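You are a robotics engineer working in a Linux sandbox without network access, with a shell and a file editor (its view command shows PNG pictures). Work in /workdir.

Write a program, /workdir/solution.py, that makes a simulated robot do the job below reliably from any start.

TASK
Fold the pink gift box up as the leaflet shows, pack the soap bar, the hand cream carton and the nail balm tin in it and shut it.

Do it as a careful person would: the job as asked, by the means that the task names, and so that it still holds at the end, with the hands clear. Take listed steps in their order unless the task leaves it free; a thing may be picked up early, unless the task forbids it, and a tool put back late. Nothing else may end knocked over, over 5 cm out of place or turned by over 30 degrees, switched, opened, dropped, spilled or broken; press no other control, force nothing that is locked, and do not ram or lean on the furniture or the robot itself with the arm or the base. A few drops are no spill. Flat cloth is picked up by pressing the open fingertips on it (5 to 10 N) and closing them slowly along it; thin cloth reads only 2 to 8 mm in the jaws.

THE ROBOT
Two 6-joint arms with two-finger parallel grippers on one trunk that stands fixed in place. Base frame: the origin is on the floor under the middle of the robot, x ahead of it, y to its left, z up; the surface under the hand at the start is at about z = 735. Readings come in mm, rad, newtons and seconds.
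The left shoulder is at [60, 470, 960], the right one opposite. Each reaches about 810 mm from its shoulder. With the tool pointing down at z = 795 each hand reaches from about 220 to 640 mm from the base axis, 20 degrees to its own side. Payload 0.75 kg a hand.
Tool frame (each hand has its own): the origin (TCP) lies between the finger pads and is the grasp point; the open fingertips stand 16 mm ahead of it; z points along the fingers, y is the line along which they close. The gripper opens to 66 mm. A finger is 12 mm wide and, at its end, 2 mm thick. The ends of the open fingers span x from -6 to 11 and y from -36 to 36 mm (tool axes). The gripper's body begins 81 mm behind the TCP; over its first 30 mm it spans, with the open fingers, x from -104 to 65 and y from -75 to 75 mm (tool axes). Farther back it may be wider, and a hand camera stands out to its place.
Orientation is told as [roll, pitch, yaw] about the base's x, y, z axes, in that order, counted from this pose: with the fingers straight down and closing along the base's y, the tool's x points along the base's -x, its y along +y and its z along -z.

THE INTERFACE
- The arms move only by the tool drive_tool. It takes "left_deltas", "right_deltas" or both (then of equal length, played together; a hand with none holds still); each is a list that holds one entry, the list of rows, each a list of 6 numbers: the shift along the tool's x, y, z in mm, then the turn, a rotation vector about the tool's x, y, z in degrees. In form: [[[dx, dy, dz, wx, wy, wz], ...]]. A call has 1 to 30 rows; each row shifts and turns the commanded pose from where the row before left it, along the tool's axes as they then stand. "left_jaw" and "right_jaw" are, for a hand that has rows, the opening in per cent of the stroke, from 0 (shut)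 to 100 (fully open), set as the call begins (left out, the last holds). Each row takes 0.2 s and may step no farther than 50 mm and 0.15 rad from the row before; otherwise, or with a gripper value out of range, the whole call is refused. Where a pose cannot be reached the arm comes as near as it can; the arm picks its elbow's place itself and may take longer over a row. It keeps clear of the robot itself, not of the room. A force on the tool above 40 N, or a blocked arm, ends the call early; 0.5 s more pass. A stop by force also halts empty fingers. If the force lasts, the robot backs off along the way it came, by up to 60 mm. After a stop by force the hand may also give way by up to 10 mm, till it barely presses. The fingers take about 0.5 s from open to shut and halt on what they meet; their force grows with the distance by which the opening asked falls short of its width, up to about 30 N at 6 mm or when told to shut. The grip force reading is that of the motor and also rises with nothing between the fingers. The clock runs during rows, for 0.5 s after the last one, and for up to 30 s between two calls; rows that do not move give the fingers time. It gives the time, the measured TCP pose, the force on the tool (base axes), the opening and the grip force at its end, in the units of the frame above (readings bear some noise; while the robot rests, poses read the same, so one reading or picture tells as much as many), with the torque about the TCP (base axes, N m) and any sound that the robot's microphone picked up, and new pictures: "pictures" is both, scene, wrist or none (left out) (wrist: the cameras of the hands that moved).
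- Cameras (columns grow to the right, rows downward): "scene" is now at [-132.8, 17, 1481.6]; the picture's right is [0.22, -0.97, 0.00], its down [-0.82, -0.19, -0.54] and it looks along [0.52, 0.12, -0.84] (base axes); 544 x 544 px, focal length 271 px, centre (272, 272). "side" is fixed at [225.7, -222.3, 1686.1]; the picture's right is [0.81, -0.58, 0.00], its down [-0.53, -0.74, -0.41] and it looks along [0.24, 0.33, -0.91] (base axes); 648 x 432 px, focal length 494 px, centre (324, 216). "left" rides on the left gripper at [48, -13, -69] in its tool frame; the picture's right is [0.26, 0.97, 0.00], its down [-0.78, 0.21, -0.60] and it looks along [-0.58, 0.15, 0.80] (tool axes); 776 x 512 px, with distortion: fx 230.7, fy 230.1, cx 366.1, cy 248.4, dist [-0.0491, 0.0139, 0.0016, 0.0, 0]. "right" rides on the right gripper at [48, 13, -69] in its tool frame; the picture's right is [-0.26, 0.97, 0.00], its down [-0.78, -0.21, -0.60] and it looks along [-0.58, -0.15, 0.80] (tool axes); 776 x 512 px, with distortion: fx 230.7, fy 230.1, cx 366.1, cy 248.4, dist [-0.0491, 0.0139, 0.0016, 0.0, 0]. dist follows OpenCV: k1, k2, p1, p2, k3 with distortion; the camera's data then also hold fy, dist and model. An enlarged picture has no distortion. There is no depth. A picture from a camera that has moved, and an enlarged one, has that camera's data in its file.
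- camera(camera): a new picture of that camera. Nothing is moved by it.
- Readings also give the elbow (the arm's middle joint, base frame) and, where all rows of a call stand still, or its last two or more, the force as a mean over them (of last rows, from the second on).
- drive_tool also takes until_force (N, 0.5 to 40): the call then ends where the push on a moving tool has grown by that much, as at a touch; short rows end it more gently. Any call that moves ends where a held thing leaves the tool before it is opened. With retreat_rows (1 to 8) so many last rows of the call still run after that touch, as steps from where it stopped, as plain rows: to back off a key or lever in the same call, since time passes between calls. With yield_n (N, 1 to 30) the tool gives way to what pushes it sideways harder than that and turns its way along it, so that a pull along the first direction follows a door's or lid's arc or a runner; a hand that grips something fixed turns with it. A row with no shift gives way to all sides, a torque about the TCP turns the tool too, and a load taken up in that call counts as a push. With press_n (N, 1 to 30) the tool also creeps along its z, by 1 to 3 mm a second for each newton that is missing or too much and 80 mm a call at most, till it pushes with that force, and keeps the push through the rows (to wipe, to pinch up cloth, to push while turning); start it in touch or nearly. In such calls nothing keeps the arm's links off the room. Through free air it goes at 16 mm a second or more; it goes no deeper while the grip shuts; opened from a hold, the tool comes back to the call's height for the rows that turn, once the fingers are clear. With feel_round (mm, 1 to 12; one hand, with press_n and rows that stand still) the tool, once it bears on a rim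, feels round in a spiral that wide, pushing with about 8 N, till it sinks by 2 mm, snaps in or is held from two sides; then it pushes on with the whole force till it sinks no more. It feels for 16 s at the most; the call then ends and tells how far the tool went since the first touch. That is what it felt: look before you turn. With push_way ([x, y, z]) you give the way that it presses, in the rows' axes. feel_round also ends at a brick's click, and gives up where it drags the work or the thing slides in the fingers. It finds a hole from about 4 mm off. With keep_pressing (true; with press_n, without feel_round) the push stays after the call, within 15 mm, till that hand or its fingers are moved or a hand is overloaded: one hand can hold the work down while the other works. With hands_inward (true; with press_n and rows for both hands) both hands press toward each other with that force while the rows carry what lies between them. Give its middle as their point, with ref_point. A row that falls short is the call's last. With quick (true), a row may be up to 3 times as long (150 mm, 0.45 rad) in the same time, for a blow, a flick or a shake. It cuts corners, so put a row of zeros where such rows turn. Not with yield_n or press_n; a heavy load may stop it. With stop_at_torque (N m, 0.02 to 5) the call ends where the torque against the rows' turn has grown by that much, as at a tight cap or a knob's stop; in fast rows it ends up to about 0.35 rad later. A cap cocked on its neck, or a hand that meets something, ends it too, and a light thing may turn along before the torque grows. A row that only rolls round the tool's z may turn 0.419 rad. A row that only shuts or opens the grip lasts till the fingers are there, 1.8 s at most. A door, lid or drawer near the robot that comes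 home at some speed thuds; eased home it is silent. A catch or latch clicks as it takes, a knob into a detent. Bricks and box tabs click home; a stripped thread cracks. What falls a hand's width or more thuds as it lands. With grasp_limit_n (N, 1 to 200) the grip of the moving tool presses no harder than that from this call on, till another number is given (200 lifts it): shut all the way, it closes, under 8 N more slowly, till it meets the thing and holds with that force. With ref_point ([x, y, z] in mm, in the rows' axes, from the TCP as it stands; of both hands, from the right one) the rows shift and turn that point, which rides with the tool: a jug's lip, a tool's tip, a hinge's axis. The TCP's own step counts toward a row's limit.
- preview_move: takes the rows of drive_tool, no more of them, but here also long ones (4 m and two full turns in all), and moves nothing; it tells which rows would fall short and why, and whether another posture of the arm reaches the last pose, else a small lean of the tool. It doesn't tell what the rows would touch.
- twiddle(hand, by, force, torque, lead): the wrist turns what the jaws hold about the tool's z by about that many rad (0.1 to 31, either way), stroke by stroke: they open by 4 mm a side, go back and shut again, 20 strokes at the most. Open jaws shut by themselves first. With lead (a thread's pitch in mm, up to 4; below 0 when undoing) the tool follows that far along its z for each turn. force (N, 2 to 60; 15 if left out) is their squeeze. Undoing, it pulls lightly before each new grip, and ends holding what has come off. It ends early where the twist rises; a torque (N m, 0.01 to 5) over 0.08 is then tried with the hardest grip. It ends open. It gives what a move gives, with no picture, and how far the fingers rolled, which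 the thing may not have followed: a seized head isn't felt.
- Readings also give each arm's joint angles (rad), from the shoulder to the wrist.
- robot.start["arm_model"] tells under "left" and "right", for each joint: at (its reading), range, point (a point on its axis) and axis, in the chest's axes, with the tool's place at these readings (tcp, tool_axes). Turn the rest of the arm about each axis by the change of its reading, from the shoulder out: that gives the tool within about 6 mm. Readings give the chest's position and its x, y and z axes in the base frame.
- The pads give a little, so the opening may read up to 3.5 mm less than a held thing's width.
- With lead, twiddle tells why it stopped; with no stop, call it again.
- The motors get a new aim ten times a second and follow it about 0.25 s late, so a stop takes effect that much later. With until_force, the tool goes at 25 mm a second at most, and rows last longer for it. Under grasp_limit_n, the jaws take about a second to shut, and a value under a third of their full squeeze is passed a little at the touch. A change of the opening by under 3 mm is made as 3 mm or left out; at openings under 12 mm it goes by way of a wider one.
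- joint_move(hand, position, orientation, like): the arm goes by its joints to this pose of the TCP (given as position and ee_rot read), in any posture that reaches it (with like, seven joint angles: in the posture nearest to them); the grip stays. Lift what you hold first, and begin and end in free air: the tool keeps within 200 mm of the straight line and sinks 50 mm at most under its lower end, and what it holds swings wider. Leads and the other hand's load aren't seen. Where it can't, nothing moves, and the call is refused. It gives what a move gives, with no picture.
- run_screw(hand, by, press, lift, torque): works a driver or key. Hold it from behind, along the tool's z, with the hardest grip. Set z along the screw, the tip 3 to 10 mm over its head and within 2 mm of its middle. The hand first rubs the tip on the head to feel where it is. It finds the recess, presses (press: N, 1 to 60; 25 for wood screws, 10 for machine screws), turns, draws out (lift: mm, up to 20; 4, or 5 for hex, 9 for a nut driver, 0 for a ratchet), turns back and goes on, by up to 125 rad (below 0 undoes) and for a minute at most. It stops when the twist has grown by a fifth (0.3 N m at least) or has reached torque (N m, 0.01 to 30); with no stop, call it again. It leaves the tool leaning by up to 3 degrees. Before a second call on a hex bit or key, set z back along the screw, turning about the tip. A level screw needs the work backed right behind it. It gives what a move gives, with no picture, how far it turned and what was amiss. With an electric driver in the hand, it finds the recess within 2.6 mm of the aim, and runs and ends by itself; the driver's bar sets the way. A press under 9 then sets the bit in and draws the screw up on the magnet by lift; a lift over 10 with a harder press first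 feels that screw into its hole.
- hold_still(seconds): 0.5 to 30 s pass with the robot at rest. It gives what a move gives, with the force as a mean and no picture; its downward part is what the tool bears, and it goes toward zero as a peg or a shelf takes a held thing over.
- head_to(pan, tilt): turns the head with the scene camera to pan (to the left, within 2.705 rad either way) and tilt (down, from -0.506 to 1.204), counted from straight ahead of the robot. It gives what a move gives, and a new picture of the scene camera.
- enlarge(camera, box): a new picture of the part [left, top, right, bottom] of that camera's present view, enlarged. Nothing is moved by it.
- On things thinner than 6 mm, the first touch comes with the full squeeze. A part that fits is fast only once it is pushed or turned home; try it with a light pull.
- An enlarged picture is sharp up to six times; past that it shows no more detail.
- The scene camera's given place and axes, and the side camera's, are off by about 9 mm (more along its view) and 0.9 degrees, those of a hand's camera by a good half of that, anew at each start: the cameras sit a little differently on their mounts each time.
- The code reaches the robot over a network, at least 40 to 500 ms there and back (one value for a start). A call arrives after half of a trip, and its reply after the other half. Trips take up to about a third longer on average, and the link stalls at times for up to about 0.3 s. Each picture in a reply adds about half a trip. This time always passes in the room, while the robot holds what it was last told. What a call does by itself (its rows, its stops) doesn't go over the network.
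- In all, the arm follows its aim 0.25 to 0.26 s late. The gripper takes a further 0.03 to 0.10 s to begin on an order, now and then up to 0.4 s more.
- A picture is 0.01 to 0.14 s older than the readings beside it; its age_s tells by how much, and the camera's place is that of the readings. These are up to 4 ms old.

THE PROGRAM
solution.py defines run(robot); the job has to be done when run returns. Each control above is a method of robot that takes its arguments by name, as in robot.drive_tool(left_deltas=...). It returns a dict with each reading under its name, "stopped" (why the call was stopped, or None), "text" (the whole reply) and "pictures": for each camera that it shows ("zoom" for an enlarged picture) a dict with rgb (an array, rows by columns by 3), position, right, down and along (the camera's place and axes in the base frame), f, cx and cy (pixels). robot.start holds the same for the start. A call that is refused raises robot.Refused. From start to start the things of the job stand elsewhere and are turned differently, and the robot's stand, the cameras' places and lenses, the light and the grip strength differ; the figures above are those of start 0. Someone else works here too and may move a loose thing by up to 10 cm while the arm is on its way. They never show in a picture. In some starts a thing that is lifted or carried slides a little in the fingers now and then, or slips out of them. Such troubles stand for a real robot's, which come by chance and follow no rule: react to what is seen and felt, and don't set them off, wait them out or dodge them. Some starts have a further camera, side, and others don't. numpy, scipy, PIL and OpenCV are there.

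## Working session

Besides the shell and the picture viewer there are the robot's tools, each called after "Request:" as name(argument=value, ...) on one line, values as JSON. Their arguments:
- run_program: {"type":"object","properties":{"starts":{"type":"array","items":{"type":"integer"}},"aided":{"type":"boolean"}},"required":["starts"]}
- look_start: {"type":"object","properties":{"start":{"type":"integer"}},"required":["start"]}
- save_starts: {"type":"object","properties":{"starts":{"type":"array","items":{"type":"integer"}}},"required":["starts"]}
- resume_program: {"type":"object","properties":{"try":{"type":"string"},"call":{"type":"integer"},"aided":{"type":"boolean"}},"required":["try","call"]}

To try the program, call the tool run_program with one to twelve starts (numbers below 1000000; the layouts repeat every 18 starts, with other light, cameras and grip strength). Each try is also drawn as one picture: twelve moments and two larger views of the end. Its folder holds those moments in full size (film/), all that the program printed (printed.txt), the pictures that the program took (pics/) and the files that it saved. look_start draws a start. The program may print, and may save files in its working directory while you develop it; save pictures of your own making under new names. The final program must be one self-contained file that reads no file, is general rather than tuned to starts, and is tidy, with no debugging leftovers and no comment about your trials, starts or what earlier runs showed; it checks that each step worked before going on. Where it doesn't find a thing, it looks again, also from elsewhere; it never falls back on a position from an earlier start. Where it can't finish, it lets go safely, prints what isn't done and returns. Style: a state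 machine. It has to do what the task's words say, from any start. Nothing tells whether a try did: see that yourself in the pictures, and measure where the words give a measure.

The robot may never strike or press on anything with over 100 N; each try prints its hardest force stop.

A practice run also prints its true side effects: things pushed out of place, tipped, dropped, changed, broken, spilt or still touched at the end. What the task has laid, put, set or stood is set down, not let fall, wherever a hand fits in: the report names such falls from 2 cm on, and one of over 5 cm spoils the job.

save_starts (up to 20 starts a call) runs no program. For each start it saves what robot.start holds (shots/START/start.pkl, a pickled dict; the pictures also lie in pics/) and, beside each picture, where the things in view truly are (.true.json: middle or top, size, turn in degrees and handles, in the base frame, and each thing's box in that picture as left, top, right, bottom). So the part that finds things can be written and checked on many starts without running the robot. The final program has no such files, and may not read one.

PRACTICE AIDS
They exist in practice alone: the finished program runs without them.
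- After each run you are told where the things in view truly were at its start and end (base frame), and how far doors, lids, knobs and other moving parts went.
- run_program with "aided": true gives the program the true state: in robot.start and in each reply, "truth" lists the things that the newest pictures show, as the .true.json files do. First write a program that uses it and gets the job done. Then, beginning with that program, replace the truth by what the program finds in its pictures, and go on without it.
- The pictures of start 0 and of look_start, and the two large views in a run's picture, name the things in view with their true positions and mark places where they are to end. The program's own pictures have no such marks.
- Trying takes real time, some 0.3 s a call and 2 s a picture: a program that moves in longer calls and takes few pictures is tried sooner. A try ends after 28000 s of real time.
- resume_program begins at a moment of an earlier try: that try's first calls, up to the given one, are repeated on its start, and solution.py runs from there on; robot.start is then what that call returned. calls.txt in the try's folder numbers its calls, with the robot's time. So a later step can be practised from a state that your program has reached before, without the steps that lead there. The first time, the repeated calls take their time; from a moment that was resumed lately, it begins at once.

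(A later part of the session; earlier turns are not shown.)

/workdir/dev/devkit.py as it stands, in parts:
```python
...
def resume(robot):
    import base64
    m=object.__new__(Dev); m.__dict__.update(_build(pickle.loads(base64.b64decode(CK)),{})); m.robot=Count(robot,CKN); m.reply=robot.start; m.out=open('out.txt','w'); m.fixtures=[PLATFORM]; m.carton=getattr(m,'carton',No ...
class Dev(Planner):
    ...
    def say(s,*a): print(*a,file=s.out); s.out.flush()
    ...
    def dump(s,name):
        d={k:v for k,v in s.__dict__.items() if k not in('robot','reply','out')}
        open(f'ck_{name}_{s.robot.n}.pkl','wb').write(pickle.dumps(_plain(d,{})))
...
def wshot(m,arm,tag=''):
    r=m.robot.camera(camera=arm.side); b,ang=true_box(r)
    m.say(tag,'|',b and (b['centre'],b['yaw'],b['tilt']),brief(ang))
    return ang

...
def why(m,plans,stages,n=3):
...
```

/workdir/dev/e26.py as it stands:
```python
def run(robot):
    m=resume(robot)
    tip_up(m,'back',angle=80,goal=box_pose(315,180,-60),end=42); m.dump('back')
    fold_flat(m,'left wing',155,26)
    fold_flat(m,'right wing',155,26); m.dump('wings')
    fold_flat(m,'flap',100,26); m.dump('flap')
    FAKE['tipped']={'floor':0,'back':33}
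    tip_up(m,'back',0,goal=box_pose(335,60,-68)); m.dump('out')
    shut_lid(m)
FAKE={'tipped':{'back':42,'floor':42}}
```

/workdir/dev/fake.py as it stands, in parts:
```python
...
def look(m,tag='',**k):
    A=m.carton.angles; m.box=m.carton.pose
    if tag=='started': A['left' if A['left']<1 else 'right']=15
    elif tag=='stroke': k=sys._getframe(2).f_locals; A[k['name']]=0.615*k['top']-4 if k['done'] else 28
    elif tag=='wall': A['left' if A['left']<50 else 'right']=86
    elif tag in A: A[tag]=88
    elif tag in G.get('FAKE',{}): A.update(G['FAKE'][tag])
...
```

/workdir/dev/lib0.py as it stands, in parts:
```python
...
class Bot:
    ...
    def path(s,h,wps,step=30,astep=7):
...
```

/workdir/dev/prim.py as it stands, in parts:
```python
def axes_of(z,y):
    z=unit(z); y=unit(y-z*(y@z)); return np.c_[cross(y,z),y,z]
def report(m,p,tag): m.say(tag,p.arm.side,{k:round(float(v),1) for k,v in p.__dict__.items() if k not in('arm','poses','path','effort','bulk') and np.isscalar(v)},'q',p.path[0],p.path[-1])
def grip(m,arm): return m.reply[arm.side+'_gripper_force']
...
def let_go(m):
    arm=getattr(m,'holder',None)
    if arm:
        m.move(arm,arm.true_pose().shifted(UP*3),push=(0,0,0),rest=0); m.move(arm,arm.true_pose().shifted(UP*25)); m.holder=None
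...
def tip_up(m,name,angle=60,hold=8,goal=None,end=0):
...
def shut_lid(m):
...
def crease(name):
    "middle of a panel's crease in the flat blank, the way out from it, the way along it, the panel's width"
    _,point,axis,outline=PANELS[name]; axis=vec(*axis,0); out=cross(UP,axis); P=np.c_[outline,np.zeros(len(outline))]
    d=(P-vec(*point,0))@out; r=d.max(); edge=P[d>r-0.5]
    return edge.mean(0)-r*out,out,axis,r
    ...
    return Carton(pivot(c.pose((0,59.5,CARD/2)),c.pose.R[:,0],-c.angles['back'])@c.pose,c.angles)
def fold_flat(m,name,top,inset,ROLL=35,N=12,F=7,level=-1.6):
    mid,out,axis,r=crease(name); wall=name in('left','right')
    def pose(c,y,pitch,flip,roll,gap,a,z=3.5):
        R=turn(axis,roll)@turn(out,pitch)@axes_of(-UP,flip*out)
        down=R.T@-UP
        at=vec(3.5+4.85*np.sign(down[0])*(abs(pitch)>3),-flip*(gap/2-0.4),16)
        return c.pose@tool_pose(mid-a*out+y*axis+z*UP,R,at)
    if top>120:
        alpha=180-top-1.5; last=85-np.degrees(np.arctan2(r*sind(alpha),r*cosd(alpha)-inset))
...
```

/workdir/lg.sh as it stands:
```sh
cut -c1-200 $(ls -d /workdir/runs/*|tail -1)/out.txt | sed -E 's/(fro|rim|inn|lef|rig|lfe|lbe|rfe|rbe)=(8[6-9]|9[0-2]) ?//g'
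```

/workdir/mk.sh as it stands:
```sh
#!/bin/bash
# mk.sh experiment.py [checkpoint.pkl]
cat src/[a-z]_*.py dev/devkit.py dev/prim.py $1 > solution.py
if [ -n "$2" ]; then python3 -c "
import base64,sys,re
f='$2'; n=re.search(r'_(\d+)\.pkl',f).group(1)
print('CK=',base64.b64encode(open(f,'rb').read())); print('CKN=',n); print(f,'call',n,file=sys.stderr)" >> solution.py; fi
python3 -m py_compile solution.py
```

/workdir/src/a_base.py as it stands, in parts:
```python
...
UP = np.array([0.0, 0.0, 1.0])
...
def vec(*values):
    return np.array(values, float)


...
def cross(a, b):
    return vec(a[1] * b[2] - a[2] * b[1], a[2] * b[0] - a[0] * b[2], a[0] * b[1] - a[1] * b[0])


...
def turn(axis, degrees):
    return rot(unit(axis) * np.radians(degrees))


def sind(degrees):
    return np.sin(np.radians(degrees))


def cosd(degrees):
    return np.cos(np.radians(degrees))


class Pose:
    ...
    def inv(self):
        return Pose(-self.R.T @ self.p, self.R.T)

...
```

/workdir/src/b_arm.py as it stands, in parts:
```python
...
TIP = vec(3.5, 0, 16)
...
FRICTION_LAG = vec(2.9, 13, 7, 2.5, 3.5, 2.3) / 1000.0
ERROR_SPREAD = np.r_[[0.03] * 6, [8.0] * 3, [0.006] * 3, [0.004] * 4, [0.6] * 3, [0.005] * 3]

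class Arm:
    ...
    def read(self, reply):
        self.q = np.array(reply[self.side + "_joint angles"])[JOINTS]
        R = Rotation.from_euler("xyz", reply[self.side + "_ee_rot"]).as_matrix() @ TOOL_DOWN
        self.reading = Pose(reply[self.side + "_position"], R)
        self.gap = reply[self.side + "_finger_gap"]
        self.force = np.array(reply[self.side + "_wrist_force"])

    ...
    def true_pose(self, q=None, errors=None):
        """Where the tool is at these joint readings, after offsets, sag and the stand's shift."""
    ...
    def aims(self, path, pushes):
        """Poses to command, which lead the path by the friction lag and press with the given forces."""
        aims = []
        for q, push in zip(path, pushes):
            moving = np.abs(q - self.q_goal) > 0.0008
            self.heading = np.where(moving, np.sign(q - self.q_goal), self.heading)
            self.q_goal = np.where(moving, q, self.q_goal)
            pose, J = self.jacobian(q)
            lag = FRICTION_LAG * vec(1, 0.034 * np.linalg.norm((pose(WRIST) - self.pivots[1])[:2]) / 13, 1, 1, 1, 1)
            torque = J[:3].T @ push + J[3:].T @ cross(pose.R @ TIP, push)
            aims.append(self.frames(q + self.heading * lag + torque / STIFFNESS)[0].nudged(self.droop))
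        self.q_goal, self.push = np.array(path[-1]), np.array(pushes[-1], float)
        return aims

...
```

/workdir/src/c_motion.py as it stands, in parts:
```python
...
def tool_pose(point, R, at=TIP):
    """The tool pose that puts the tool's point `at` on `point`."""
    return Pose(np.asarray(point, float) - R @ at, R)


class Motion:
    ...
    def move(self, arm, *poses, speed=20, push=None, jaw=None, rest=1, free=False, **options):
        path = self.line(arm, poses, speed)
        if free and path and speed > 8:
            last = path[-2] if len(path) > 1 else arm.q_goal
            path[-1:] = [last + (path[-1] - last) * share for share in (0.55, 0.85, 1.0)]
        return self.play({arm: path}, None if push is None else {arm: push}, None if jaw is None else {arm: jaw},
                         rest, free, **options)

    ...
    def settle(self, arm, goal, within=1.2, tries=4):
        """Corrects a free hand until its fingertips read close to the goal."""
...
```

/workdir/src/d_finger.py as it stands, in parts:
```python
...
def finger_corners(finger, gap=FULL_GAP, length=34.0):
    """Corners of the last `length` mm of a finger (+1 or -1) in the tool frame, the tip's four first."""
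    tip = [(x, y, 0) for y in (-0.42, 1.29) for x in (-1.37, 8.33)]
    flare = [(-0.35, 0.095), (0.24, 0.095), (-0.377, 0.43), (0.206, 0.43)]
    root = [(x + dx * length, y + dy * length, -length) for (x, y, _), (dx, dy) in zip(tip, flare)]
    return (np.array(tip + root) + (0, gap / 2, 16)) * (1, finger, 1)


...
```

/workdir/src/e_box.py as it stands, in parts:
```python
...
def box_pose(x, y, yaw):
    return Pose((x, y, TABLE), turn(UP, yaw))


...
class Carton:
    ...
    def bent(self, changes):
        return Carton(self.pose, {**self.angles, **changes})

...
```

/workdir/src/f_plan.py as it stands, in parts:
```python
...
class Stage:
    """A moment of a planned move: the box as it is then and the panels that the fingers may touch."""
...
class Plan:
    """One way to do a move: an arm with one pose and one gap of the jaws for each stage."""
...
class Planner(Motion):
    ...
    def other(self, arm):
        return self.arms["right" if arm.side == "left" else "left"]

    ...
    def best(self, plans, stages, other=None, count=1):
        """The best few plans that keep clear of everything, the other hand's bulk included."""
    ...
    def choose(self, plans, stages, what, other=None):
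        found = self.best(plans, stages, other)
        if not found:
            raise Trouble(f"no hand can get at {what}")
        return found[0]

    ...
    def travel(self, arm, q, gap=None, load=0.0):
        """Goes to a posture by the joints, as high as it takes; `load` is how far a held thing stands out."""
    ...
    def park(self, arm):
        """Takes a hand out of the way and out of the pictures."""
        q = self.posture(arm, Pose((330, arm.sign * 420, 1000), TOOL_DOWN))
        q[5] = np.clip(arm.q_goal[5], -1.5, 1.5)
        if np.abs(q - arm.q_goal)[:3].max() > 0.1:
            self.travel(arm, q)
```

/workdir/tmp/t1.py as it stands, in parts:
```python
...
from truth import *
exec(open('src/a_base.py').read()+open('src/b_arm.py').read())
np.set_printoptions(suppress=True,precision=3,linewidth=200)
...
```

```bash
cd /workdir && ./lg.sh; ls runs/036_start5
```

```text
tip up left {'cost': 1.7, 'room': 15.7, 'pitch': 0.0, 'flip': 1.0, 's': -1.0, 'y': -15.0} q [ 0.9  0.5  1.6  0.   1.  -1.8] [ 0.3  0.4  1.9  0.6  1.4 -2.6]
clamped 0.8 20.0
dragged | moved [2.  1.2] -0.3 tilt 0 
[-2.1 -2.6 10. ] 1.2
top | ([360.0, 203.0, 795.0], -60.0, 77) bac=78 
tipped | moved [-0.5  1.6] -0.0 tilt 36 flo=36 bac=36 
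left wing left {'cost': 0.6, 'room': 21.8, 'y': 0.0, 'pitch': 0.0, 'flip': -1.0} q [ 0.3  0.5  2.   0.1  0.7 -2.4] [ 0.5  0.9  1.3 -0.3  1.5 -2. ]
down [-16.7   1.2] [48.4 -0.7] [-0.4 -0.2 16.5] 66.0 0.0
closed [-15.7   0.9] [43.  -0.7] [-4.7 -4.6 18.8] 59.6 5.8
rolled 49 [-16.    2.1] [27.6 33.2] [-4.3 -3.8 19.2] 54.4 5.5
closed [-12.1   1.4] [39.9  0.2] [-4.7 -3.8 17.3] 52.8 5.8
rolled 70 [-12.6   2.4] [18.  24.2] [-3.7 -4.  14.7] 38.4 0.0
stroke | moved [-0.1  2.4] -0.1 tilt 35 flo=35 bac=35 lw=43 
down [-25.7   1.3] [38.6 -0.3] [-3.7 -0.9 13. ] 65.2 0.1
54 52 [-24.6   2. ] [26.2  7.4] [-1.6 -0.8 13.1] 52.0 0.3
63 46 [-22.8   1.4] [21.3  6.3] [-4.4 -3.1 16.1] 45.2 0.0
71 40 [-22.6   1.4] [16.3  5.9] [-3.3 -2.4 14.4] 40.0 0.1
85 34 [-22.5   1.6] [9. 9.] [-2.8 -1.3 14.1] 33.2 0.1
111 28 [-22.7   2.6] [-2.2 17.2] [-3.3 -1.2 15.7] 26.0 0.1
122 23 [-22.6   2.9] [-6.4 14.6] [-4.5 -3.7 17.2] 20.8 0.0
143 17 [-21.6   2. ] [-9.7 10.7] [-5.2 -2.9 17.9] 15.6 0.1
155 14 [-21.9   2.2] [-13.5   8.3] [-5.  -2.3 17.6] 11.2 0.1
shut [-21.5   2.5] [-13.7   8.2] [-2.9 -0.7 19.3] 10.4 11.6
held [-21.5   2.5] [-13.7   8.2] [-2.9 -0.7 19.3] 10.4 11.6
 | ([329.0, 188.0, 770.0], -60.0, 35) bac=35 lw=150 
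stroke | moved [1.3 0.3] 0.1 tilt 34 flo=34 bac=34 lw=89 
right wing left {'cost': 3.4, 'room': 14.2, 'y': 0.0, 'pitch': 0.0, 'flip': -1.0} q [0.5 1.  1.  0.  1.3 1.1] [ 0.3  0.7  1.8  1.2  0.4 -0.2]
down [-16.6   1.4] [47.3 -0.6] [-3.1 -1.7 18.9] 64.8 0.1
closed [-15.5   1.7] [46.8  0.3] [3.9 0.1 5.2] 63.2 6.1
rolled 49 [-14.4   3. ] [20.8 27.2] [1.9 0.7 5.2] 43.6 0.1
closed [-15.4   1.6] [43.7 -0.1] [3.5 0.7 5. ] 60.0 6.3
rolled 51 [-13.2   3.1] [21.  26.8] [5.4 2.4 3.7] 42.4 0.1
closed [-12.4   2. ] [31.5  0.3] [-2.5 -1.3  6.6] 44.8 2.4
rolled 51 [-14.    3.3] [20.4 27.4] [4.1 3.  4.3] 42.8 0.1
closed [-12.7   1.8] [32.  -0.1] [-2.8 -1.6  6.5] 45.6 1.7
rolled 51 [-14.3   3.4] [21.1 28. ] [2.4 4.  4.8] 44.0 0.1
stroke | moved [-21.7  -4.1] -0.9 tilt 32 flo=32 bac=32 lw=89 rw=26
down [-22.3   1.4] [42.8 -0.4] [-0.   0.4 14.7] 66.0 0.0
41 56 [-22.7   1.5] [33.   7.3] [5.7 4.  4.4] 56.8 2.9
51 50 [-21.9   1.9] [27.8  7.1] [5.9 3.1 3.9] 50.8 1.7
60 44 [-21.8   1.2] [23.1  5.9] [6.  2.9 5.1] 46.0 1.5
68 39 [-21.    1.8] [17.2  5.6] [7.2 1.7 4.9] 39.2 0.6
76 33 [-21.9   2.9] [13.5  6.8] [5.9 2.1 5.6] 36.4 7.9
109 27 [-22.3   7.4] [ 2.3 25.2] [-1.3 -3.  15.2] 31.2 8.1
117 21 [-22.3   7.6] [ 1.9 25.2] [-3.9 -4.5 25.1] 30.8 12.0
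142 15 [-21.7   8.1] [ 2.7 26.1] [-5.2 -4.5 27.3] 31.2 11.5
155 12 [-21.9   7.9] [ 2.5 25.9] [-5.  -6.  28.4] 31.2 11.7
shut [-22.7   6.2] [ 2.3 24.8] [ 1.4 -2.6 27.6] 32.0 12.7
held [-22.7   6.2] [ 2.3 24.8] [ 1.4 -2.6 27.6] 32.0 12.7
 | ([298.0, 221.0, 768.0], -61.0, 32) bac=32 lw=89 rw=66
stroke | moved [-25.   -5.3] 0.2 tilt 32 flo=32 bac=32 lw=89 rw=35
flap left {'cost': 1.7, 'room': 0.2, 'y': -30.0, 'pitch': 12.0, 'flip': 1.0} q [ 0.3  0.7  1.5 -0.1  1.1 -0.7] [ 0.6  0.6  2.  -1.   0.8  0.5]
down [-15.5   1.6] [49.7 -0.1] [-0.6  0.2 11.8] 66.0 0.1
closed [-11.3   1.6] [42.2  0.1] [1.5 4.1 4.4] 54.4 5.1
rolled 48 [-12.    2.4] [22.8 26.5] [-0.1  0.7 11.1] 43.2 0.1
closed [-11.4   1.2] [37.  -0.5] [1.3 2.3 6.1] 49.2 6.2
rolled 50 [-11.9   2.4] [22.  25.7] [ 0.3  1.  10.5] 42.0 0.1
closed [-13.4   1.1] [32.1 -0.7] [-1.1  0.3  5.5] 46.4 4.8
rolled 50 [-12.9   2.4] [21.3 26. ] [0.2 0.9 8.8] 42.4 0.0
closed [-12.2   1.2] [32.1 -0.6] [1.5 1.2 6. ] 45.2 4.6
rolled 50 [-13.    2.8] [21.8 26.9] [-0.2  1.5 10.7] 43.2 1.0
stroke | moved [  7.5 -15.6] 2.8 tilt 32 flo=32 bac=32 fla=16 lw=89 rw=35
down [-21.9   1.9] [42.9 -0. ] [ 0.4  0.2 16. ] 65.6 0.1
closed [-11.3   2. ] [36.2  0.7] [0.5 2.3 2.9] 48.4 2.4
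rolled 68 [-19.5   2.1] [16.9 27.4] [-0.2  1.6 11.3] 45.2 0.1
stroke | moved [  9.7 -15.9] 2.8 tilt 32 flo=32 bac=32 fla=17 lw=89 rw=35
down [-21.5   1.5] [42.9 -0.3] [ 0.1  0.  16.4] 65.2 0.2
closed [-10.8   2. ] [36.   0.7] [2.4 4.  3.1] 47.6 3.0
rolled 70 [-16.7   2.5] [18.9 27.6] [-0.   2.1 12.3] 44.4 0.1
stroke | moved [ 10.4 -11.7] 3.2 tilt 32 flo=32 bac=32 fla=29 lw=89 rw=35
down [-26.2   1.5] [38.5 -0.4] [ 0.6  1.3 14.5] 65.6 0.0
42 59 [-24.6   2.3] [33.4  8.5] [3.5 3.6 2.5] 59.2 0.6
52 54 [-23.    1.6] [29.9  7.2] [3.3 4.  4.3] 54.0 1.4
61 48 [-20.9   2.1] [26.  7.] [3.3 3.6 4. ] 48.0 0.8
69 42 [-20.7   1.9] [20.6  6.1] [2.5 4.6 3.4] 42.4 0.2
77 36 [-21.5   2.6] [15.1  6.6] [2.2 4.1 5.2] 37.6 2.8
100 33 [-22.5   4.3] [ 8.4 21.1] [-0.9  2.2 15.6] 36.0 6.2
held [-22.5   4.3] [ 8.4 21.1] [-0.9  2.2 15.6] 36.0 6.2
 | ([267.0, 153.0, 772.0], -49.0, 37) bac=37 fla=56 lw=89 rw=35
stroke | moved [ 14.5 -24.1] 3.8 tilt 37 flo=37 bac=37 fla=30 lw=89 rw=35
tip up left {'cost': 1.0, 'room': 17.4, 'pitch': -10.0, 'flip': 1.0, 's': -1.0, 'y': 0.0} q [ 0.4  0.3  2.2  0.8  1.2 -2.6] [ 0.5  0.8  1.4  0.7  1.6 -2.4]
clamped 1.2 20.2
dragged | moved [-3.2  0.6] 0.1 tilt 3 bac=34 fla=30 lw=89 rw=35
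tipped | moved [ 0. -2.] -0.0 tilt 0 bac=33 fla=30 lw=89 rw=35
push left {'cost': 1.9, 'room': 7.5, 'x': -45.0, 'back': 15.0, 'side': -15.0, 'yaw': 270.0} q [0.4 0.8 1.  0.4 1.4 2.2] [0.8 0.5 1.8 0.6 0.8 2.3]
tuck right {'cost': 1.1, 'room': 13.9, 'x': 40.0, 'lean': 15.0, 'side': 0.0, 'yaw': 0.0, 'flare': -1.5} q [ 1.3  0.5  1.6 -0.3  0.9 -2. ] [ 1.2  0.7  1.5 -0.3  0.8 -2.1]
pin right {'cost': 1.8, 'room': 7.2, 'x': 86.0, 'y': -36.0, 'lean': 48.0, 'az': 180.0, 'yaw': 180.0} q [ 0.8  0.6  1.7  1.1  0.8 -0.4] [ 0.8  0.7  1.7  1.2  0.8 -0.5]
pinned [ 0.6 -0.6  6.7]
upright [-53.9  68.8 151. ] [ 3.6  1.7 -0.7] [ 74.5 -44.9  48.2] [-0.9 -0.7  7. ]
 | ([331.0, 63.0, 736.0], -67.0, 0) lid=7 fla=30 lw=89 rw=35
31 [-49.   18.8 141.8] [ 3.5  3.1 -0.5] [ 73.7 -45.5  48.2] [0.1 0.5 7. ]
 | ([322.0, 63.0, 737.0], -62.0, 0) lid=20 fla=30 lw=89 rw=35
46 [-47.9  -2.2 126.1] [-0.1  0.8  1.8] [ 72.9 -46.2  48.3] [-1.1  0.9  8.2]
 | ([322.0, 63.0, 736.0], -62.0, 0) lid=35 fla=30 lw=89 rw=35
slid [-47.3  21.1 103.3] [-1.7 -0.2  1.8] [ 72.9 -46.2  48.3] [-0.2 -0.2  8.5]
 | ([321.0, 63.0, 736.0], -62.0, 0) bac=90 lid=30 fla=30 lw=89 rw=35
62 [-46.8  11.   91.2] [-0.3  0.1  1.5] [103.  -48.4  83.4] [-1.5  3.2 -2.8]
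 | ([276.0, 11.0, 736.0], -52.0, 0) bac=66 lid=20 fla=30 lw=89 rw=35
ready [-46.8  11.   91.2] [1.  0.9 0.6] [  41.7 -103.5   93.3] [-0.1  1.1  1.4]
 | ([276.0, 11.0, 736.0], -52.0, 0) bac=66 lid=20 fla=30 lw=89 
half [-46.8  11.   91.2] [-0.7  0.7  1. ] [ 39.3 -79.   71.9] [ 0.7 -1.7  0.7]
 | ([276.0, 11.0, 736.0], -52.0, 0) bac=66 lid=20 fla=30 lw=89 
in [-46.8  11.   91.2] [0.7 0.2 1.1] [ 41.1 -56.2  57.4] [ 2.6 -2.4  1. ]
 | ([276.0, 11.0, 736.0], -52.0, 0) bac=66 lid=20 fla=30 lw=89 
76 [-45.9   5.3  79.2] [0.5 1.6 1.3] [ 41.  -56.5  57.4] [ 2.7 -2.6  0. ]
 | ([276.0, 4.0, 736.0], -52.0, 0) bac=67 lid=20 lw=89 
off [-45.5   4.2  79.3] [0.1 0.4 1.5] [ 39.8 -80.5  69.7] [-3.1  3.3 -2. ]
 | ([276.0, 4.0, 736.0], -52.0, 0) bac=67 lid=20 lw=89 
shut [-44.7   2.5  65.3] [-0.3  0.9  3.2] [ 40.3 -81.   69.7] [-2.6  2.7 -0.9]
 | ([275.0, -5.0, 736.0], -52.0, 0) bac=65 lid=20 lw=89 
pressed [-47.1   2.5  60.7] [0.6 1.2 3.6] [ 40.3 -81.   69.7] [-2.9  2.1 -1.5]
 | ([276.0, -5.0, 737.0], -52.0, 0) bac=55 lid=36 lw=89 
free | moved [ 43.9 -79.4] 14.9 tilt 2 bac=64 lid=20 fla=30 lw=89 rw=35
later | moved [-0.  0.] -0.0 tilt 2 bac=64 lid=20 fla=30 lw=89 rw=35
calls.txt
ck_back_265.pkl
ck_flap_444.pkl
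ck_out_453.pkl
ck_ready_477.pkl
ck_wings_369.pkl
film
film.png
out.txt
pics
printed.txt
solution.py
```

```bash
cd /workdir && python3 - <<'E'
import re
s=open('src/b_arm.py').read()
s=s.replace("""            torque = J[:3].T @ push + J[3:].T @ cross(pose.R @ TIP, push)
""","""            if push[2] < -9 and self.heading[1] * J[2, 1] > 0:
                push = push - SHOULDER_FRICTION * UP
            torque = J[:3].T @ push + J[3:].T @ cross(pose.R @ TIP, push)
""").replace("ERROR_SPREAD = np","SHOULDER_FRICTION = 10.0\nERROR_SPREAD = np",1)
open('src/b_arm.py','w').write(s)
s=open('dev/prim.py').read()
i=s.index("def fold_flat")
s=s[:i]+'''def fold_flat(m,name,top,inset,wanted,ROLL=35,N=12,F=7,level=-1.6):
    mid,out,axis,r=crease(name); wall=name in('left','right')
    def pose(c,y,pitch,flip,roll,gap,a,z=3.5):
        R=turn(axis,roll)@turn(out,pitch)@axes_of(-UP,flip*out)
        down=R.T@-UP
        at=vec(3.5+4.85*np.sign(down[0])*(abs(pitch)>3),-flip*(gap/2-0.4),16)
        return c.pose@tool_pose(mid-a*out+y*axis+z*UP,R,at)
    def final_roll(a):
        alpha=180-top-1.5
        return np.clip(85-np.degrees(np.arctan2(r*sind(alpha),r*cosd(alpha)-a)),25,45) if top>120 else ROLL
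    c=m.carton; a1=62-r
    plans=[Plan(arm,[pose(c,y,pitch,flip,*k) for k in((-2,66,a1,25),(-2,66,a1),(ROLL/2,60,a1),(ROLL,58,a1),(final_roll(inset-3),10,inset))],(66,66,60,58,10),(pitch/20)**2+(y/40)**2,y=y,pitch=pitch,flip=flip)
        for arm in m.arms.values() for y in((0,) if 'wing' in name else(-30,0,30)) for pitch in range(-36,37,12) for flip in(1,-1)]
    touch=('floor',name,name+' front ear',name+' back ear') if wall else('lid',name)
    stages=[Stage(c.bent({name:a}),touch) for a in(0,0,22,45,top)]
    if not m.best(plans,stages): why(m,plans,stages)
    p=m.choose(plans,stages,name); report(m,p,name); arm=p.arm
    P=lambda *a,**k:pose(m.carton,p.y,p.pitch,p.flip,*a,**k)
    def tips():
        T=m.carton.pose.inv()@arm.true_pose(); c=[T(finger_corners(f,arm.gap)[:2]) for f in(-p.flip,p.flip)]
        return [vec((k[k[:,2].argmin()]-mid)@out,k[:,2].min()) for k in c]
    def log(t): m.say(t,*tips(),m.carton.pose.R.T@arm.force,arm.gap,grip(m,arm))
    let_go(m); m.park(m.other(arm))
    m.travel(arm,p.path[0],66)
    def span(a,th,roll):
        d=r*sind(th-roll)-a*sind(roll)
        return max(a*cosd(roll)+r*cosd(th-roll)-0.095*d-1,(a*sind(th)+1)/sind(th-roll) if th-roll>60 else 0)
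    def land():
        rest=m.carton.angles[name]
        a0=min(inset,62.5-r*cosd(rest)+0.09*r*sind(rest))
        g=P(level,66,a0,9)
        m.move(arm,g,free=True); m.settle(arm,g,1.2,2)
        m.move(arm,P(level,66,a0),speed=2,rest=0)
        m.move(arm,push=np.linspace(arm.push,(0,0,-N),3),rest=1); log('down')
        return -tips()[0][0]
    def unfold(a0,roll):
        for gap in np.linspace(arm.gap,66,2+int((66-arm.gap)/14))[1:]: m.move(arm,P(roll,gap,a0),jaw=gap,rest=0,speed=12,grasp_limit_n=200,push=(0,0,-10))
        m.move(arm,P(level,66,a0),speed=12,rest=0,push=(0,0,-N))
    def leave(a0,z):
        m.move(arm,P(level,66,a0,9),push=(0,0,0),speed=4,rest=0)
        m.move(arm,P(level,66,a0,z)); look(m,'stroke')
    for visit in range(5):
        if m.carton.angles[name]>=wanted: break
        a0=land(); rest=m.carton.angles[name]
        if rest<23:
            for stroke in range(4):
                g0=span(a0,rest,0)
                m.move(arm,P(level,g0,a0),speed=1.5,jaw=g0,rest=1)
                m.move(arm,jaw=g0-16,grasp_limit_n=F,rest=1); log('closed')
                d=max(1,r*sind(rest)); way=[]
                for roll in np.linspace(0,ROLL,9)[1:]:
                    th=roll+np.degrees(np.arcsin(min(1,(d+a0*sind(roll))/r))); way.append(P(roll,span(a0,th,roll)-roll/9,a0))
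                m.move(arm,*way,speed=6,rest=8); log('rolled %.0f'%th)
                rest=0.615*th-9 if arm.gap>g0-14.5 or rest>12 else max(rest,4)
                unfold(a0,ROLL)
                if rest>23: break
            done=False; leave(a0,9); continue
        last=final_roll(a0-3)
        m.move(arm,P(6,span(a0,rest,6),a0),speed=4,jaw=span(a0,rest,6),rest=0); at=arm.gap; way=[]
        for th in np.arange(top,rest,-1.0)[::-1]:
            roll=np.clip(th-72,6,last); gap=span(a0,th,roll)
            if at-gap>5.5 or (th==top and at-gap>2):
                m.move(arm,P(roll,gap,a0),speed=30,jaw=gap,rest=0,grasp_limit_n=14); at=gap; log('%.0f %.0f'%(th,gap))
        if top>120:
            m.move(arm,P(last,gap,a0),speed=3,push=(0,0,-16),jaw=0,rest=2); log('shut')
        m.robot.hold_still(seconds=8); wshot(m,arm)
        unfold(a0,roll); done=True; leave(a0,9)
    m.move(arm,P(level,66,a0,62))
'''
open('dev/prim.py','w').write(s)
open('dev/e27.py','w').write('''def run(robot):
    m=resume(robot)
    fold_flat(m,'left wing',165,34,90)
    fold_flat(m,'right wing',165,34,90); m.dump('wings')
    fold_flat(m,'flap',100,26,45); m.dump('flap')
    FAKE['tipped']={'floor':0,'back':33}
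    tip_up(m,'back',0,goal=box_pose(335,60,-68)); m.dump('out')
    shut_lid(m)
FAKE={}
''')
E
./mk.sh dev/e27.py runs/036_start5/ck_back_265.pkl && python3 dev/fake.py 5 | grep -v "^[0-9]" | cut -c1-200 | head -50
```

```text
left wing left {'cost': 1.5, 'room': 7.7, 'y': 0.0, 'pitch': 0.0, 'flip': -1.0} q [ 0.3  0.5  2.   0.1  0.7 -2.4] [ 0.5  1.1  1.  -0.3  1.8 -2. ]
down [-17.5   3.5] [47.6  1.7] [ 0.6  0.  -1.5] 66 0
closed [-9.5  3.3] [35.1  2. ] [ 0.6  0.  -1.5] 45.49142375836921 0
rolled 49 [-14.4   5.7] [22.1 31.3] [ 0.6  0.  -1.5] 45.49142375836921 0
closed [-9.5  3.3] [34.7  2. ] [ 0.6  0.  -1.5] 45.122616496173 0
rolled 52 [-14.6   5.5] [21.7 30.9] [ 0.6  0.  -1.5] 45.122616496173 0
closed [-9.5  3.3] [34.7  2. ] [ 0.6  0.  -1.5] 45.122616496173 0
rolled 52 [-14.6   5.5] [21.7 30.9] [ 0.6  0.  -1.5] 45.122616496173 0
closed [-9.5  3.3] [34.7  2. ] [ 0.6  0.  -1.5] 45.122616496173 0
rolled 52 [-14.6   5.5] [21.7 30.9] [ 0.6  0.  -1.5] 45.122616496173 0
down [-24.7   3.5] [40.5  1.7] [ 0.6  0.  -1.5] 66.0 0
shut [-21.6   6.5] [-22.2   5.9] [ 0.6  0.  -1.5] 0 0
why: ranked 5 of 28
   left {'cost': 8.0, 'room': -11.3, 'y': 0.0, 'pitch': 36.0, 'flip': -1.0} q [ 0.7  0.8  1.4  2.4 -0.9 -1.4] [ 0.6  0.7  2.1  0.5 -0.6  0.9]
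    table,fix,forefix,finger,body,fore [ -7.9  54.   27.  -13.2  -9.6  21.7] [4 0 0 3 3 4]
   left {'cost': 4.8, 'room': -26.2, 'y': 0.0, 'pitch': -12.0, 'flip': -1.0} q [0.5 1.  0.8 0.2 1.4 1. ] [ 0.2  0.8  1.8  1.4  0.8 -0.5]
    table,fix,forefix,finger,body,fore [  8.9  54.   27.  -26.2 -16.1  78.3] [4 0 0 4 4 4]
   left {'cost': 6.6, 'room': -26.2, 'y': 0.0, 'pitch': -12.0, 'flip': 1.0} q [ 0.5  1.   0.9 -2.9 -1.4  1. ] [ 0.2  0.7  1.8 -1.7 -0.7 -0.5]
    table,fix,forefix,finger,body,fore [  9.9  54.   27.  -26.2 -16.1  78.1] [4 0 0 4 4 4]

runs/036_start5/ck_back_265.pkl call 265
Traceback (most recent call last):
  File "/workdir/dev/fake.py", line 25, in <module>
    try: G['run'](Fake(int(sys.argv[1])))
         ~~~~~~~~^^^^^^^^^^^^^^^^^^^^^^^^
  File "/workdir/solution.py", line 1465, in run
    fold_flat(m,'right wing',165,34,90); m.dump('wings')
    ~~~~~~~~~^^^^^^^^^^^^^^^^^^^^^^^^^^
  File "/workdir/solution.py", line 1410, in fold_flat
    p=m.choose(plans,stages,name); report(m,p,name); arm=p.arm
  File "/workdir/solution.py", line 759, in choose
    raise Trouble(f"no hand can get at {what}")
sol.Trouble: no hand can get at right wing
```

```bash
cd /workdir && python3 - <<'E'
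s=open('dev/prim.py').read()
s=s.replace("r*cosd(alpha)-a)),25,45) if top>120 else ROLL","r*cosd(alpha)-a)),25,ROLL) if top>120 else ROLL")
s=s.replace("a0=min(inset,62.5-r*cosd(rest)+0.09*r*sind(rest))","a0=min(inset if rest<75 else r+5,62.5-r*cosd(rest)+0.09*r*sind(rest))")
s=s.replace("        if top>120:\n            m.move(arm,P(last,gap,a0),speed=3","        if top>120 and a0<r-6:\n            m.move(arm,P(last,gap,a0),speed=3")
open('dev/prim.py','w').write(s)
E
sed -i 's/165,34,90/162,34,90/' dev/e27.py
./mk.sh dev/e27.py runs/036_start5/ck_back_265.pkl && python3 dev/fake.py 5 | grep -v "^[0-9]\|^closed\|^rolled" | cut -c1-200 | head -24
```

```text
left wing left {'cost': 0.7, 'room': 20.0, 'y': 0.0, 'pitch': 0.0, 'flip': -1.0} q [ 0.3  0.5  2.   0.1  0.7 -2.4] [ 0.5  0.9  1.2 -0.3  1.5 -2. ]
down [-17.5   3.5] [47.6  1.7] [ 0.6  0.  -1.5] 66 0
down [-24.7   3.5] [40.5  1.7] [ 0.6  0.  -1.5] 66.0 0
shut [-20.2   6.6] [-20.9   6.1] [ 0.6  0.  -1.5] 0 0
right wing left {'cost': 3.3, 'room': 4.5, 'y': 0.0, 'pitch': 0.0, 'flip': -1.0} q [0.5 0.9 1.  0.  1.2 1.1] [ 0.3  0.7  1.8  1.3  0.4 -0.2]
down [-17.5   3.5] [47.6  1.7] [ 0.6  0.  -1.5] 66 0
down [-24.7   3.5] [40.5  1.7] [ 0.6  0.  -1.5] 66.0 0
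shut [-20.2   6.6] [-20.9   6.1] [ 0.6  0.  -1.5] 0 0
flap left {'cost': 0.9, 'room': 0.3, 'y': 0.0, 'pitch': 0.0, 'flip': 1.0} q [ 0.3  0.8  1.4  0.1  1.1 -0.7] [ 0.6  0.7  1.8 -1.   0.7  0.5]
down [-17.2   3.5] [47.9  1.7] [ 0.6  0.  -1.5] 66 0
down [-24.4   3.5] [40.7  1.7] [ 0.6  0.  -1.5] 66.0 0
tip up left {'cost': 0.7, 'room': 27.0, 'pitch': -10.0, 'flip': 1.0, 's': -1.0, 'y': 0.0} q [ 0.2  0.5  1.8  0.6  1.4 -2.6] [ 0.5  0.8  1.4  0.7  1.6 -2.4]
clamped 0 0
push left {'cost': 1.0, 'room': 8.7, 'x': -45.0, 'back': 15.0, 'side': -15.0, 'yaw': 270.0} q [0.4 0.7 1.1 0.4 1.4 2.2] [0.8 0.5 1.8 0.6 0.8 2.3]
tuck right {'cost': 1.1, 'room': 13.9, 'x': 40.0, 'lean': 15.0, 'side': 0.0, 'yaw': 0.0, 'flare': -1.5} q [ 1.3  0.5  1.6 -0.3  0.9 -2. ] [ 1.2  0.7  1.5 -0.3  0.8 -2.1]
pin right {'cost': 1.7, 'room': 7.5, 'x': 86.0, 'y': -28.0, 'lean': 48.0, 'az': 180.0, 'yaw': 180.0} q [ 0.8  0.6  1.7  1.1  0.8 -0.4] [ 0.8  0.7  1.7  1.2  0.8 -0.5]
pinned [2.4 0.9 0.7]
upright [-49.6  65.2 141.9] [ 0.6  0.1 -1.5] [ 74.6 -36.7  50.9] [0.1 2.6 0.7]
slid [-45.   18.6  92.7] [ 0.6  0.1 -1.5] [ 74.6 -36.7  50.9] [0.1 2.6 0.7]
ready [-45.   10.1  81.5] [ 0.6  0.1 -1.5] [ 39.6 -98.3  73.2] [0.1 2.6 0.7]
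half [-45.   10.1  81.5] [ 0.6  0.1 -1.5] [ 39.6 -72.2  63. ] [0.1 2.6 0.7]
in [-45.   10.1  81.5] [ 0.6  0.1 -1.5] [ 39.6 -55.4  58.9] [0.1 2.6 0.7]
off [-45.    4.6  68.5] [ 0.6  0.1 -1.5] [ 39.6 -80.4  68.9] [0.1 2.6 0.7]
shut [-45.    2.4  54.1] [ 0.6  0.1 -1.5] [ 39.6 -80.4  68.9] [0.1 2.6 0.7]
runs/036_start5/ck_back_265.pkl call 265
```

Request:
resume_program(try="036_start5", call=265, aided=true)

```text
start 5: the program ran to its end; ended at 1088 s after 219 calls; force stops 0; side effects: gift box lid is still touched; picture: runs/037_start5/film.png
truly, at the start (base frame, mm): pink gift box middle [344.0, 34.0, 736.0], turned -71.0 degrees; soap bar middle [568.0, -235.0, 749.0], turned 152.0 degrees; pink gift box inside top [345.0, 34.0, 737.0], turned -71.0 degrees; hand cream carton middle [470.0, -223.0, 749.0], turned -126.0 degrees; nail balm tin middle [517.0, -309.0, 748.0], turned 146.0 degrees; gift goods tray middle [513.0, -252.0, 739.0], turned 146.0 degrees; pink gift box back wall middle [425.0, 62.0, 736.0], turned to -0.0 degrees (shut 90.0, open 0.0); pink gift box front wall middle [263.0, 6.0, 736.0], turned to -0.0 degrees (shut 90.0, open 0.0); pink gift box left side middle [307.0, 140.0, 736.0], turned to -0.0 degrees (shut 90.0, open 0.0); pink gift box wall top middle [236.0, -4.0, 736.0], turned to -0.0 degrees (shut 90.0, open 0.0); pink gift box left back ear middle [387.0, 167.0, 736.0], turned to 0.0 degrees (shut 90.0, open 0.0); pink gift box right side middle [380.0, -72.0, 736.0], turned to -0.0 degrees (shut 90.0, open 0.0); pink gift box left front ear middle [225.0, 111.0, 736.0], turned to -0.0 degrees (shut 90.0, open 0.0); pink gift box right back ear middle [460.0, -44.0, 736.0], turned to 0.0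 degrees (shut 90.0, open 0.0); pink gift box inner wall middle [209.0, -13.0, 736.0], turned to -0.0 degrees (shut 90.0, open 0.0); pink gift box right front ear middle [298.0, -100.0, 736.0], turned to -0.0 degrees (shut 90.0, open 0.0)
truly, at the end (base frame, mm): pink gift box middle [312.0, 18.0, 736.0], turned -32.0 degrees; soap bar middle [568.0, -235.0, 749.0], turned 152.0 degrees; pink gift box inside top [312.0, 19.0, 737.0], turned -32.0 degrees; hand cream carton middle [470.0, -223.0, 749.0], turned -126.0 degrees; nail balm tin middle [517.0, -309.0, 748.0], turned 146.0 degrees; pink gift box wall top middle [281.0, -31.0, 788.0], turned to 87.2 degrees (shut 90.0, open 0.0); pink gift box lid middle [351.0, 82.0, 833.0], turned to 50.4 degrees (shut 90.0, open 0.0); pink gift box left lid wing middle [272.0, 108.0, 831.0], turned to 93.4 degrees (shut 90.0, open 0.0); pink gift box inner wall middle [283.0, -29.0, 763.0], turned to 92.0 degrees (shut 90.0, open 0.0); pink gift box front wall middle [280.0, -33.0, 762.0], turned to 89.5 degrees (shut 90.0, open 0.0); pink gift box lid flap middle [334.0, 54.0, 899.0], turned to 41.4 degrees (shut 90.0, open 0.0); pink gift box left side middle [238.0, 63.0, 762.0], turned to 89.1 degrees (shut 90.0, open 0.0); pink gift box left back ear middle [292.0, 98.0, 762.0], turned to 87.9 degrees (shut 90.0, open 0.0); pink gift box back wall middle [351.0, 81.0, 757.0], turned to 54.4 degrees (shut 90.0, open 0.0); pink gift box right lid wing middle [410.0, 23.0, 831.0], turned to 93.7 degrees (shut 90.0, open 0.0); pink gift box right side middle [385.0, -28.0, 762.0], turned to 89.1 degrees (shut 90.0, open 0.0)
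truly, parts that move: pink gift box back wall turns from 90 (shut) to 0 (open) degrees: -0 at the start, -0.2 to 90.5 on the way, 54.4 at the end; pink gift box front wall turns from 90 (shut) to 0 (open) degrees: -0 at the start, -0 to 89.5 on the way, 89.5 at the end; pink gift box left side turns from 90 (shut) to 0 (open) degrees: -0 at the start, -0 to 89.2 on the way, 89.1 at the end; pink gift box wall top turns from 90 (shut) to 0 (open) degrees: -0 at the start, -0 to 87.2 on the way, 87.2 at the end; pink gift box left back ear turns from 90 (shut) to 0 (open) degrees: 0 at the start, 0 to 90 on the way, 87.9 at the end; pink gift box right side turns from 90 (shut) to 0 (open) degrees: -0 at the start, -0 to 89.2 on the way, 89.1 at the end; pink gift box left front ear turns from 90 (shut) to 0 (open) degrees: -0 at the start, -0 to 89.6 on the way, 89.6 at the end; pink gift box right back ear turns from 90 (shut) to 0 (open) degrees: 0 at the start, 0 to 90 on the way, 89.9 at the end
```

```bash
cd /workdir; ./lg.sh | grep -v "^[0-9]* [0-9]* \["
```

```text
left wing left {'cost': 0.7, 'room': 20.0, 'y': 0.0, 'pitch': 0.0, 'flip': -1.0} q [ 0.3  0.5  2.   0.1  0.7 -2.4] [ 0.5  0.9  1.2 -0.3  1.5 -2. ]
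down [-16.6   1.2] [48.5 -0.6] [ 1.4  2.7 16.4] 66.0 0.1
closed [-15.7   1.3] [43.  -0.2] [-4.6 -4.7 16.9] 59.6 5.5
rolled 49 [-15.9   2.2] [27.7 33.3] [-3.8 -3.7 19.5] 54.4 6.2
closed [-11.8   1.3] [40.5  0.3] [-5.4 -4.9 18.6] 53.2 5.9
rolled 70 [-12.5   2.8] [18.4 24.8] [-4.7 -3.3 15.5] 38.8 0.1
stroke | moved [-2.7  0.5] 0.0 tilt 35 flo=35 bac=35 lw=44 
down [-32.8   1.5] [32.  -0.3] [-3.6 -2.3 13.3] 65.6 0.0
shut [-29.1   2.3] [-20.3   8.6] [-2.7  0.1 19. ] 11.6 11.3
 | ([326.0, 189.0, 770.0], -60.0, 35) bac=35 lw=157 
stroke | moved [-0.8 -0.5] -0.0 tilt 35 flo=35 bac=35 lw=94 
right wing left {'cost': 3.1, 'room': 5.6, 'y': 0.0, 'pitch': 0.0, 'flip': -1.0} q [0.5 0.9 1.  0.  1.2 1.1] [ 0.3  0.7  1.8  1.3  0.4 -0.2]
down [-16.9   1.3] [48.3 -0.6] [-4.5 -3.5 17.3] 66.0 0.0
closed [-16.5   2.3] [46.2  0.7] [ 5.5  2.6 10.5] 63.6 5.3
rolled 49 [-19.4   2.7] [26.8 34.9] [ 5.   2.5 15.5] 57.2 5.7
closed [-14.1   2.6] [37.4  1.1] [ 5.6  1.3 14.2] 52.4 5.8
rolled 70 [-16.7   3.5] [17.5 27.1] [ 6.9  3.6 12.6] 42.4 4.3
stroke | moved [-10.1  -2.6] -0.7 tilt 34 flo=34 bac=34 lw=94 rw=38
down [-28.7   1.7] [36.5 -0.2] [-1.7 -1.4 18.9] 66.0 0.0
shut [-27.3   2.8] [-18.2   9.2] [-0.9 -0.3 19.4] 12.0 10.2
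 | ([318.0, 196.0, 769.0], -61.0, 34) bac=34 lw=94 rw=157
stroke | moved [-1.8 -1.1] 0.3 tilt 34 flo=34 bac=34 lw=94 rw=94
flap left {'cost': 1.6, 'room': 1.7, 'y': -30.0, 'pitch': 12.0, 'flip': 1.0} q [ 0.3  0.8  1.4 -0.1  1.2 -0.6] [ 0.6  0.7  1.8 -0.9  0.9  0.4]
down [-17.   1.] [47.3 -0.9] [-2.2 -0.9 16.7] 65.2 0.0
closed [-16.1   1.5] [46.3 -0.2] [ 3.8  5.5 13.4] 63.2 6.1
rolled 49 [-12.2   3. ] [30.5 33.4] [ 1.2  5.8 11.6] 53.2 5.5
closed [-11.5   1. ] [40.1 -0.3] [ 2.8  4.3 13.4] 52.4 5.7
rolled 70 [-12.    2.2] [19.4 24.2] [ 1.5  3.5 10.2] 39.2 0.0
stroke | moved [-0.1 -2.3] 0.3 tilt 33 flo=33 bac=33 fla=43 lw=94 rw=94
down [-25.5   1.5] [39.6 -0.3] [-1.1 -1.2 13.9] 66.0 0.0
 | ([314.0, 196.0, 768.0], -60.0, 33) bac=33 fla=90 lw=94 rw=94
stroke | moved [ 0.4 -3. ] 0.5 tilt 33 flo=33 bac=33 fla=26 lw=94 rw=94
down [-26.8   1.9] [38.3 -0.2] [-2.3 -2.  18.3] 66.0 0.2
 | ([308.0, 191.0, 768.0], -60.0, 33) bac=33 fla=80 lw=94 rw=94
stroke | moved [ 0.3 -6.4] 0.3 tilt 33 flo=33 bac=33 fla=42 lw=94 rw=94
down [-26.9   1.2] [37.8 -0.7] [ 1.   1.3 16.7] 65.6 0.0
 | ([306.0, 190.0, 768.0], -60.0, 33) bac=33 fla=106 lw=94 rw=94
stroke | moved [-0.1 -0.1] 0.0 tilt 33 flo=33 bac=33 fla=61 lw=94 rw=94
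tip up left {'cost': 0.6, 'room': 27.0, 'pitch': -10.0, 'flip': 1.0, 's': -1.0, 'y': 0.0} q [ 0.3  0.4  2.   0.6  1.3 -2.6] [ 0.5  0.7  1.4  0.6  1.5 -2.4]
clamped 1.2 19.7
dragged | moved [-1.7  0. ] 0.0 tilt 1 bac=33 fla=61 lw=94 rw=94
tipped | moved [0.1 0. ] -0.1 tilt 0 bac=32 fla=61 lw=93 rw=94
push left {'cost': 0.9, 'room': 9.4, 'x': -45.0, 'back': 15.0, 'side': -15.0, 'yaw': 270.0} q [0.4 0.7 1.1 0.4 1.4 2.2] [0.8 0.5 1.8 0.6 0.8 2.3]
tuck right {'cost': 1.2, 'room': 12.0, 'x': 40.0, 'lean': 15.0, 'side': 0.0, 'yaw': 0.0, 'flare': -1.5} q [ 1.3  0.5  1.6 -0.3  0.9 -2. ] [ 1.2  0.7  1.5 -0.3  0.8 -2.1]
pin right {'cost': 1.7, 'room': 7.5, 'x': 86.0, 'y': -28.0, 'lean': 48.0, 'az': 180.0, 'yaw': 180.0} q [ 0.8  0.6  1.7  1.1  0.8 -0.4] [ 0.8  0.7  1.7  1.2  0.8 -0.4]
pinned [-0.6 -0.1  7. ]
upright [-51.9  66.6 144.5] [ 2.7  2.1 -1.3] [ 74.8 -35.8  48.6] [-0.8 -1.1  7.2]
 | ([334.0, 62.0, 736.0], -67.0, 0) lid=7 fla=62 lw=93 rw=94
31 [-46.9  16.4 134.7] [2.4 1.7 0.5] [ 74.  -36.4  48.6] [-0.9 -0.2  6.5]
 | ([330.0, 62.0, 736.0], -65.0, 0) lid=27 fla=62 lw=93 rw=94
46 [-47.1  -2.2 117.9] [1.3 0.5 2.3] [ 74.  -36.4  48.6] [-0.2  0.4  6.9]
 | ([330.0, 62.0, 736.0], -65.0, 0) lid=44 fla=62 lw=93 rw=94
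slid [-46.8  20.7  94.3] [-2.2 -1.2  0.6] [ 74.  -36.4  48.6] [ 1.  -0.9  6.3]
 | ([330.0, 62.0, 736.0], -65.0, 0) lid=42 fla=61 lw=93 rw=94
62 [-45.3  13.3  84.8] [-0.   1.5  2. ] [103.2 -34.3  81.8] [-0.8  2.9 -2.1]
 | ([328.0, 61.0, 736.0], -65.0, 0) bac=90 lid=54 fla=61 lw=93 rw=94
ready [-45.3  13.3  84.8] [-0.4 -0.9  1.9] [ 40.9 -95.9  70.9] [-0.7 -0.1  1.1]
 | ([328.0, 61.0, 736.0], -65.0, 0) bac=90 lid=55 fla=61 lw=93 rw=94
half [-45.3  13.3  84.8] [0.5 0.8 3.5] [ 38.4 -73.8  60.4] [ 2.1 -3.3  1.4]
 | ([329.0, 61.0, 736.0], -64.0, 0) bac=90 lid=55 fla=73 lw=93 rw=94
in [-45.8  14.8  84.7] [-0.6  1.3  3.5] [ 39.1 -58.3  57. ] [ 2.9 -4.5  0.4]
 | ([334.0, 62.0, 736.0], -60.0, 0) bac=90 lid=55 fla=88 lw=93 rw=94
76 [-45.6   8.8  71. ] [0.5 0.4 1.8] [ 40.4 -57.4  55.9] [ 2.9 -1.9  0.8]
 | ([340.0, 64.0, 736.0], -52.0, 0) bac=90 lid=72 fla=76 lw=93 rw=94
off [-46.1   7.7  70.5] [-0.2  0.4  2.7] [ 39.  -79.4  70.2] [-4.   2.3 -0.7]
 | ([340.0, 64.0, 736.0], -51.0, 0) bac=90 lid=72 fla=62 lw=93 rw=94
shut [-44.4   5.5  59. ] [-2.   0.8  8.1] [ 39.  -79.4  70.2] [-3.3  2.2 -1.3]
 | ([340.0, 64.0, 736.0], -51.0, 0) bac=90 lid=86 fla=37 lw=93 rw=94
pressed [-44.1   5.7  57.8] [ 0.6  0.9 13.4] [ 39.  -79.4  70.2] [-3.5  2.6 -1.8]
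 | ([340.0, 64.0, 736.0], -51.0, 0) bac=90 lid=88 fla=16 lw=93 rw=94
free | moved [ 32.  -37.8] 36.5 tilt 0 bac=54 lid=50 fla=41 lw=93 rw=94
later | moved [-0. -0.] -0.0 tilt 0 bac=54 lid=50 fla=41 lw=93 rw=94
```

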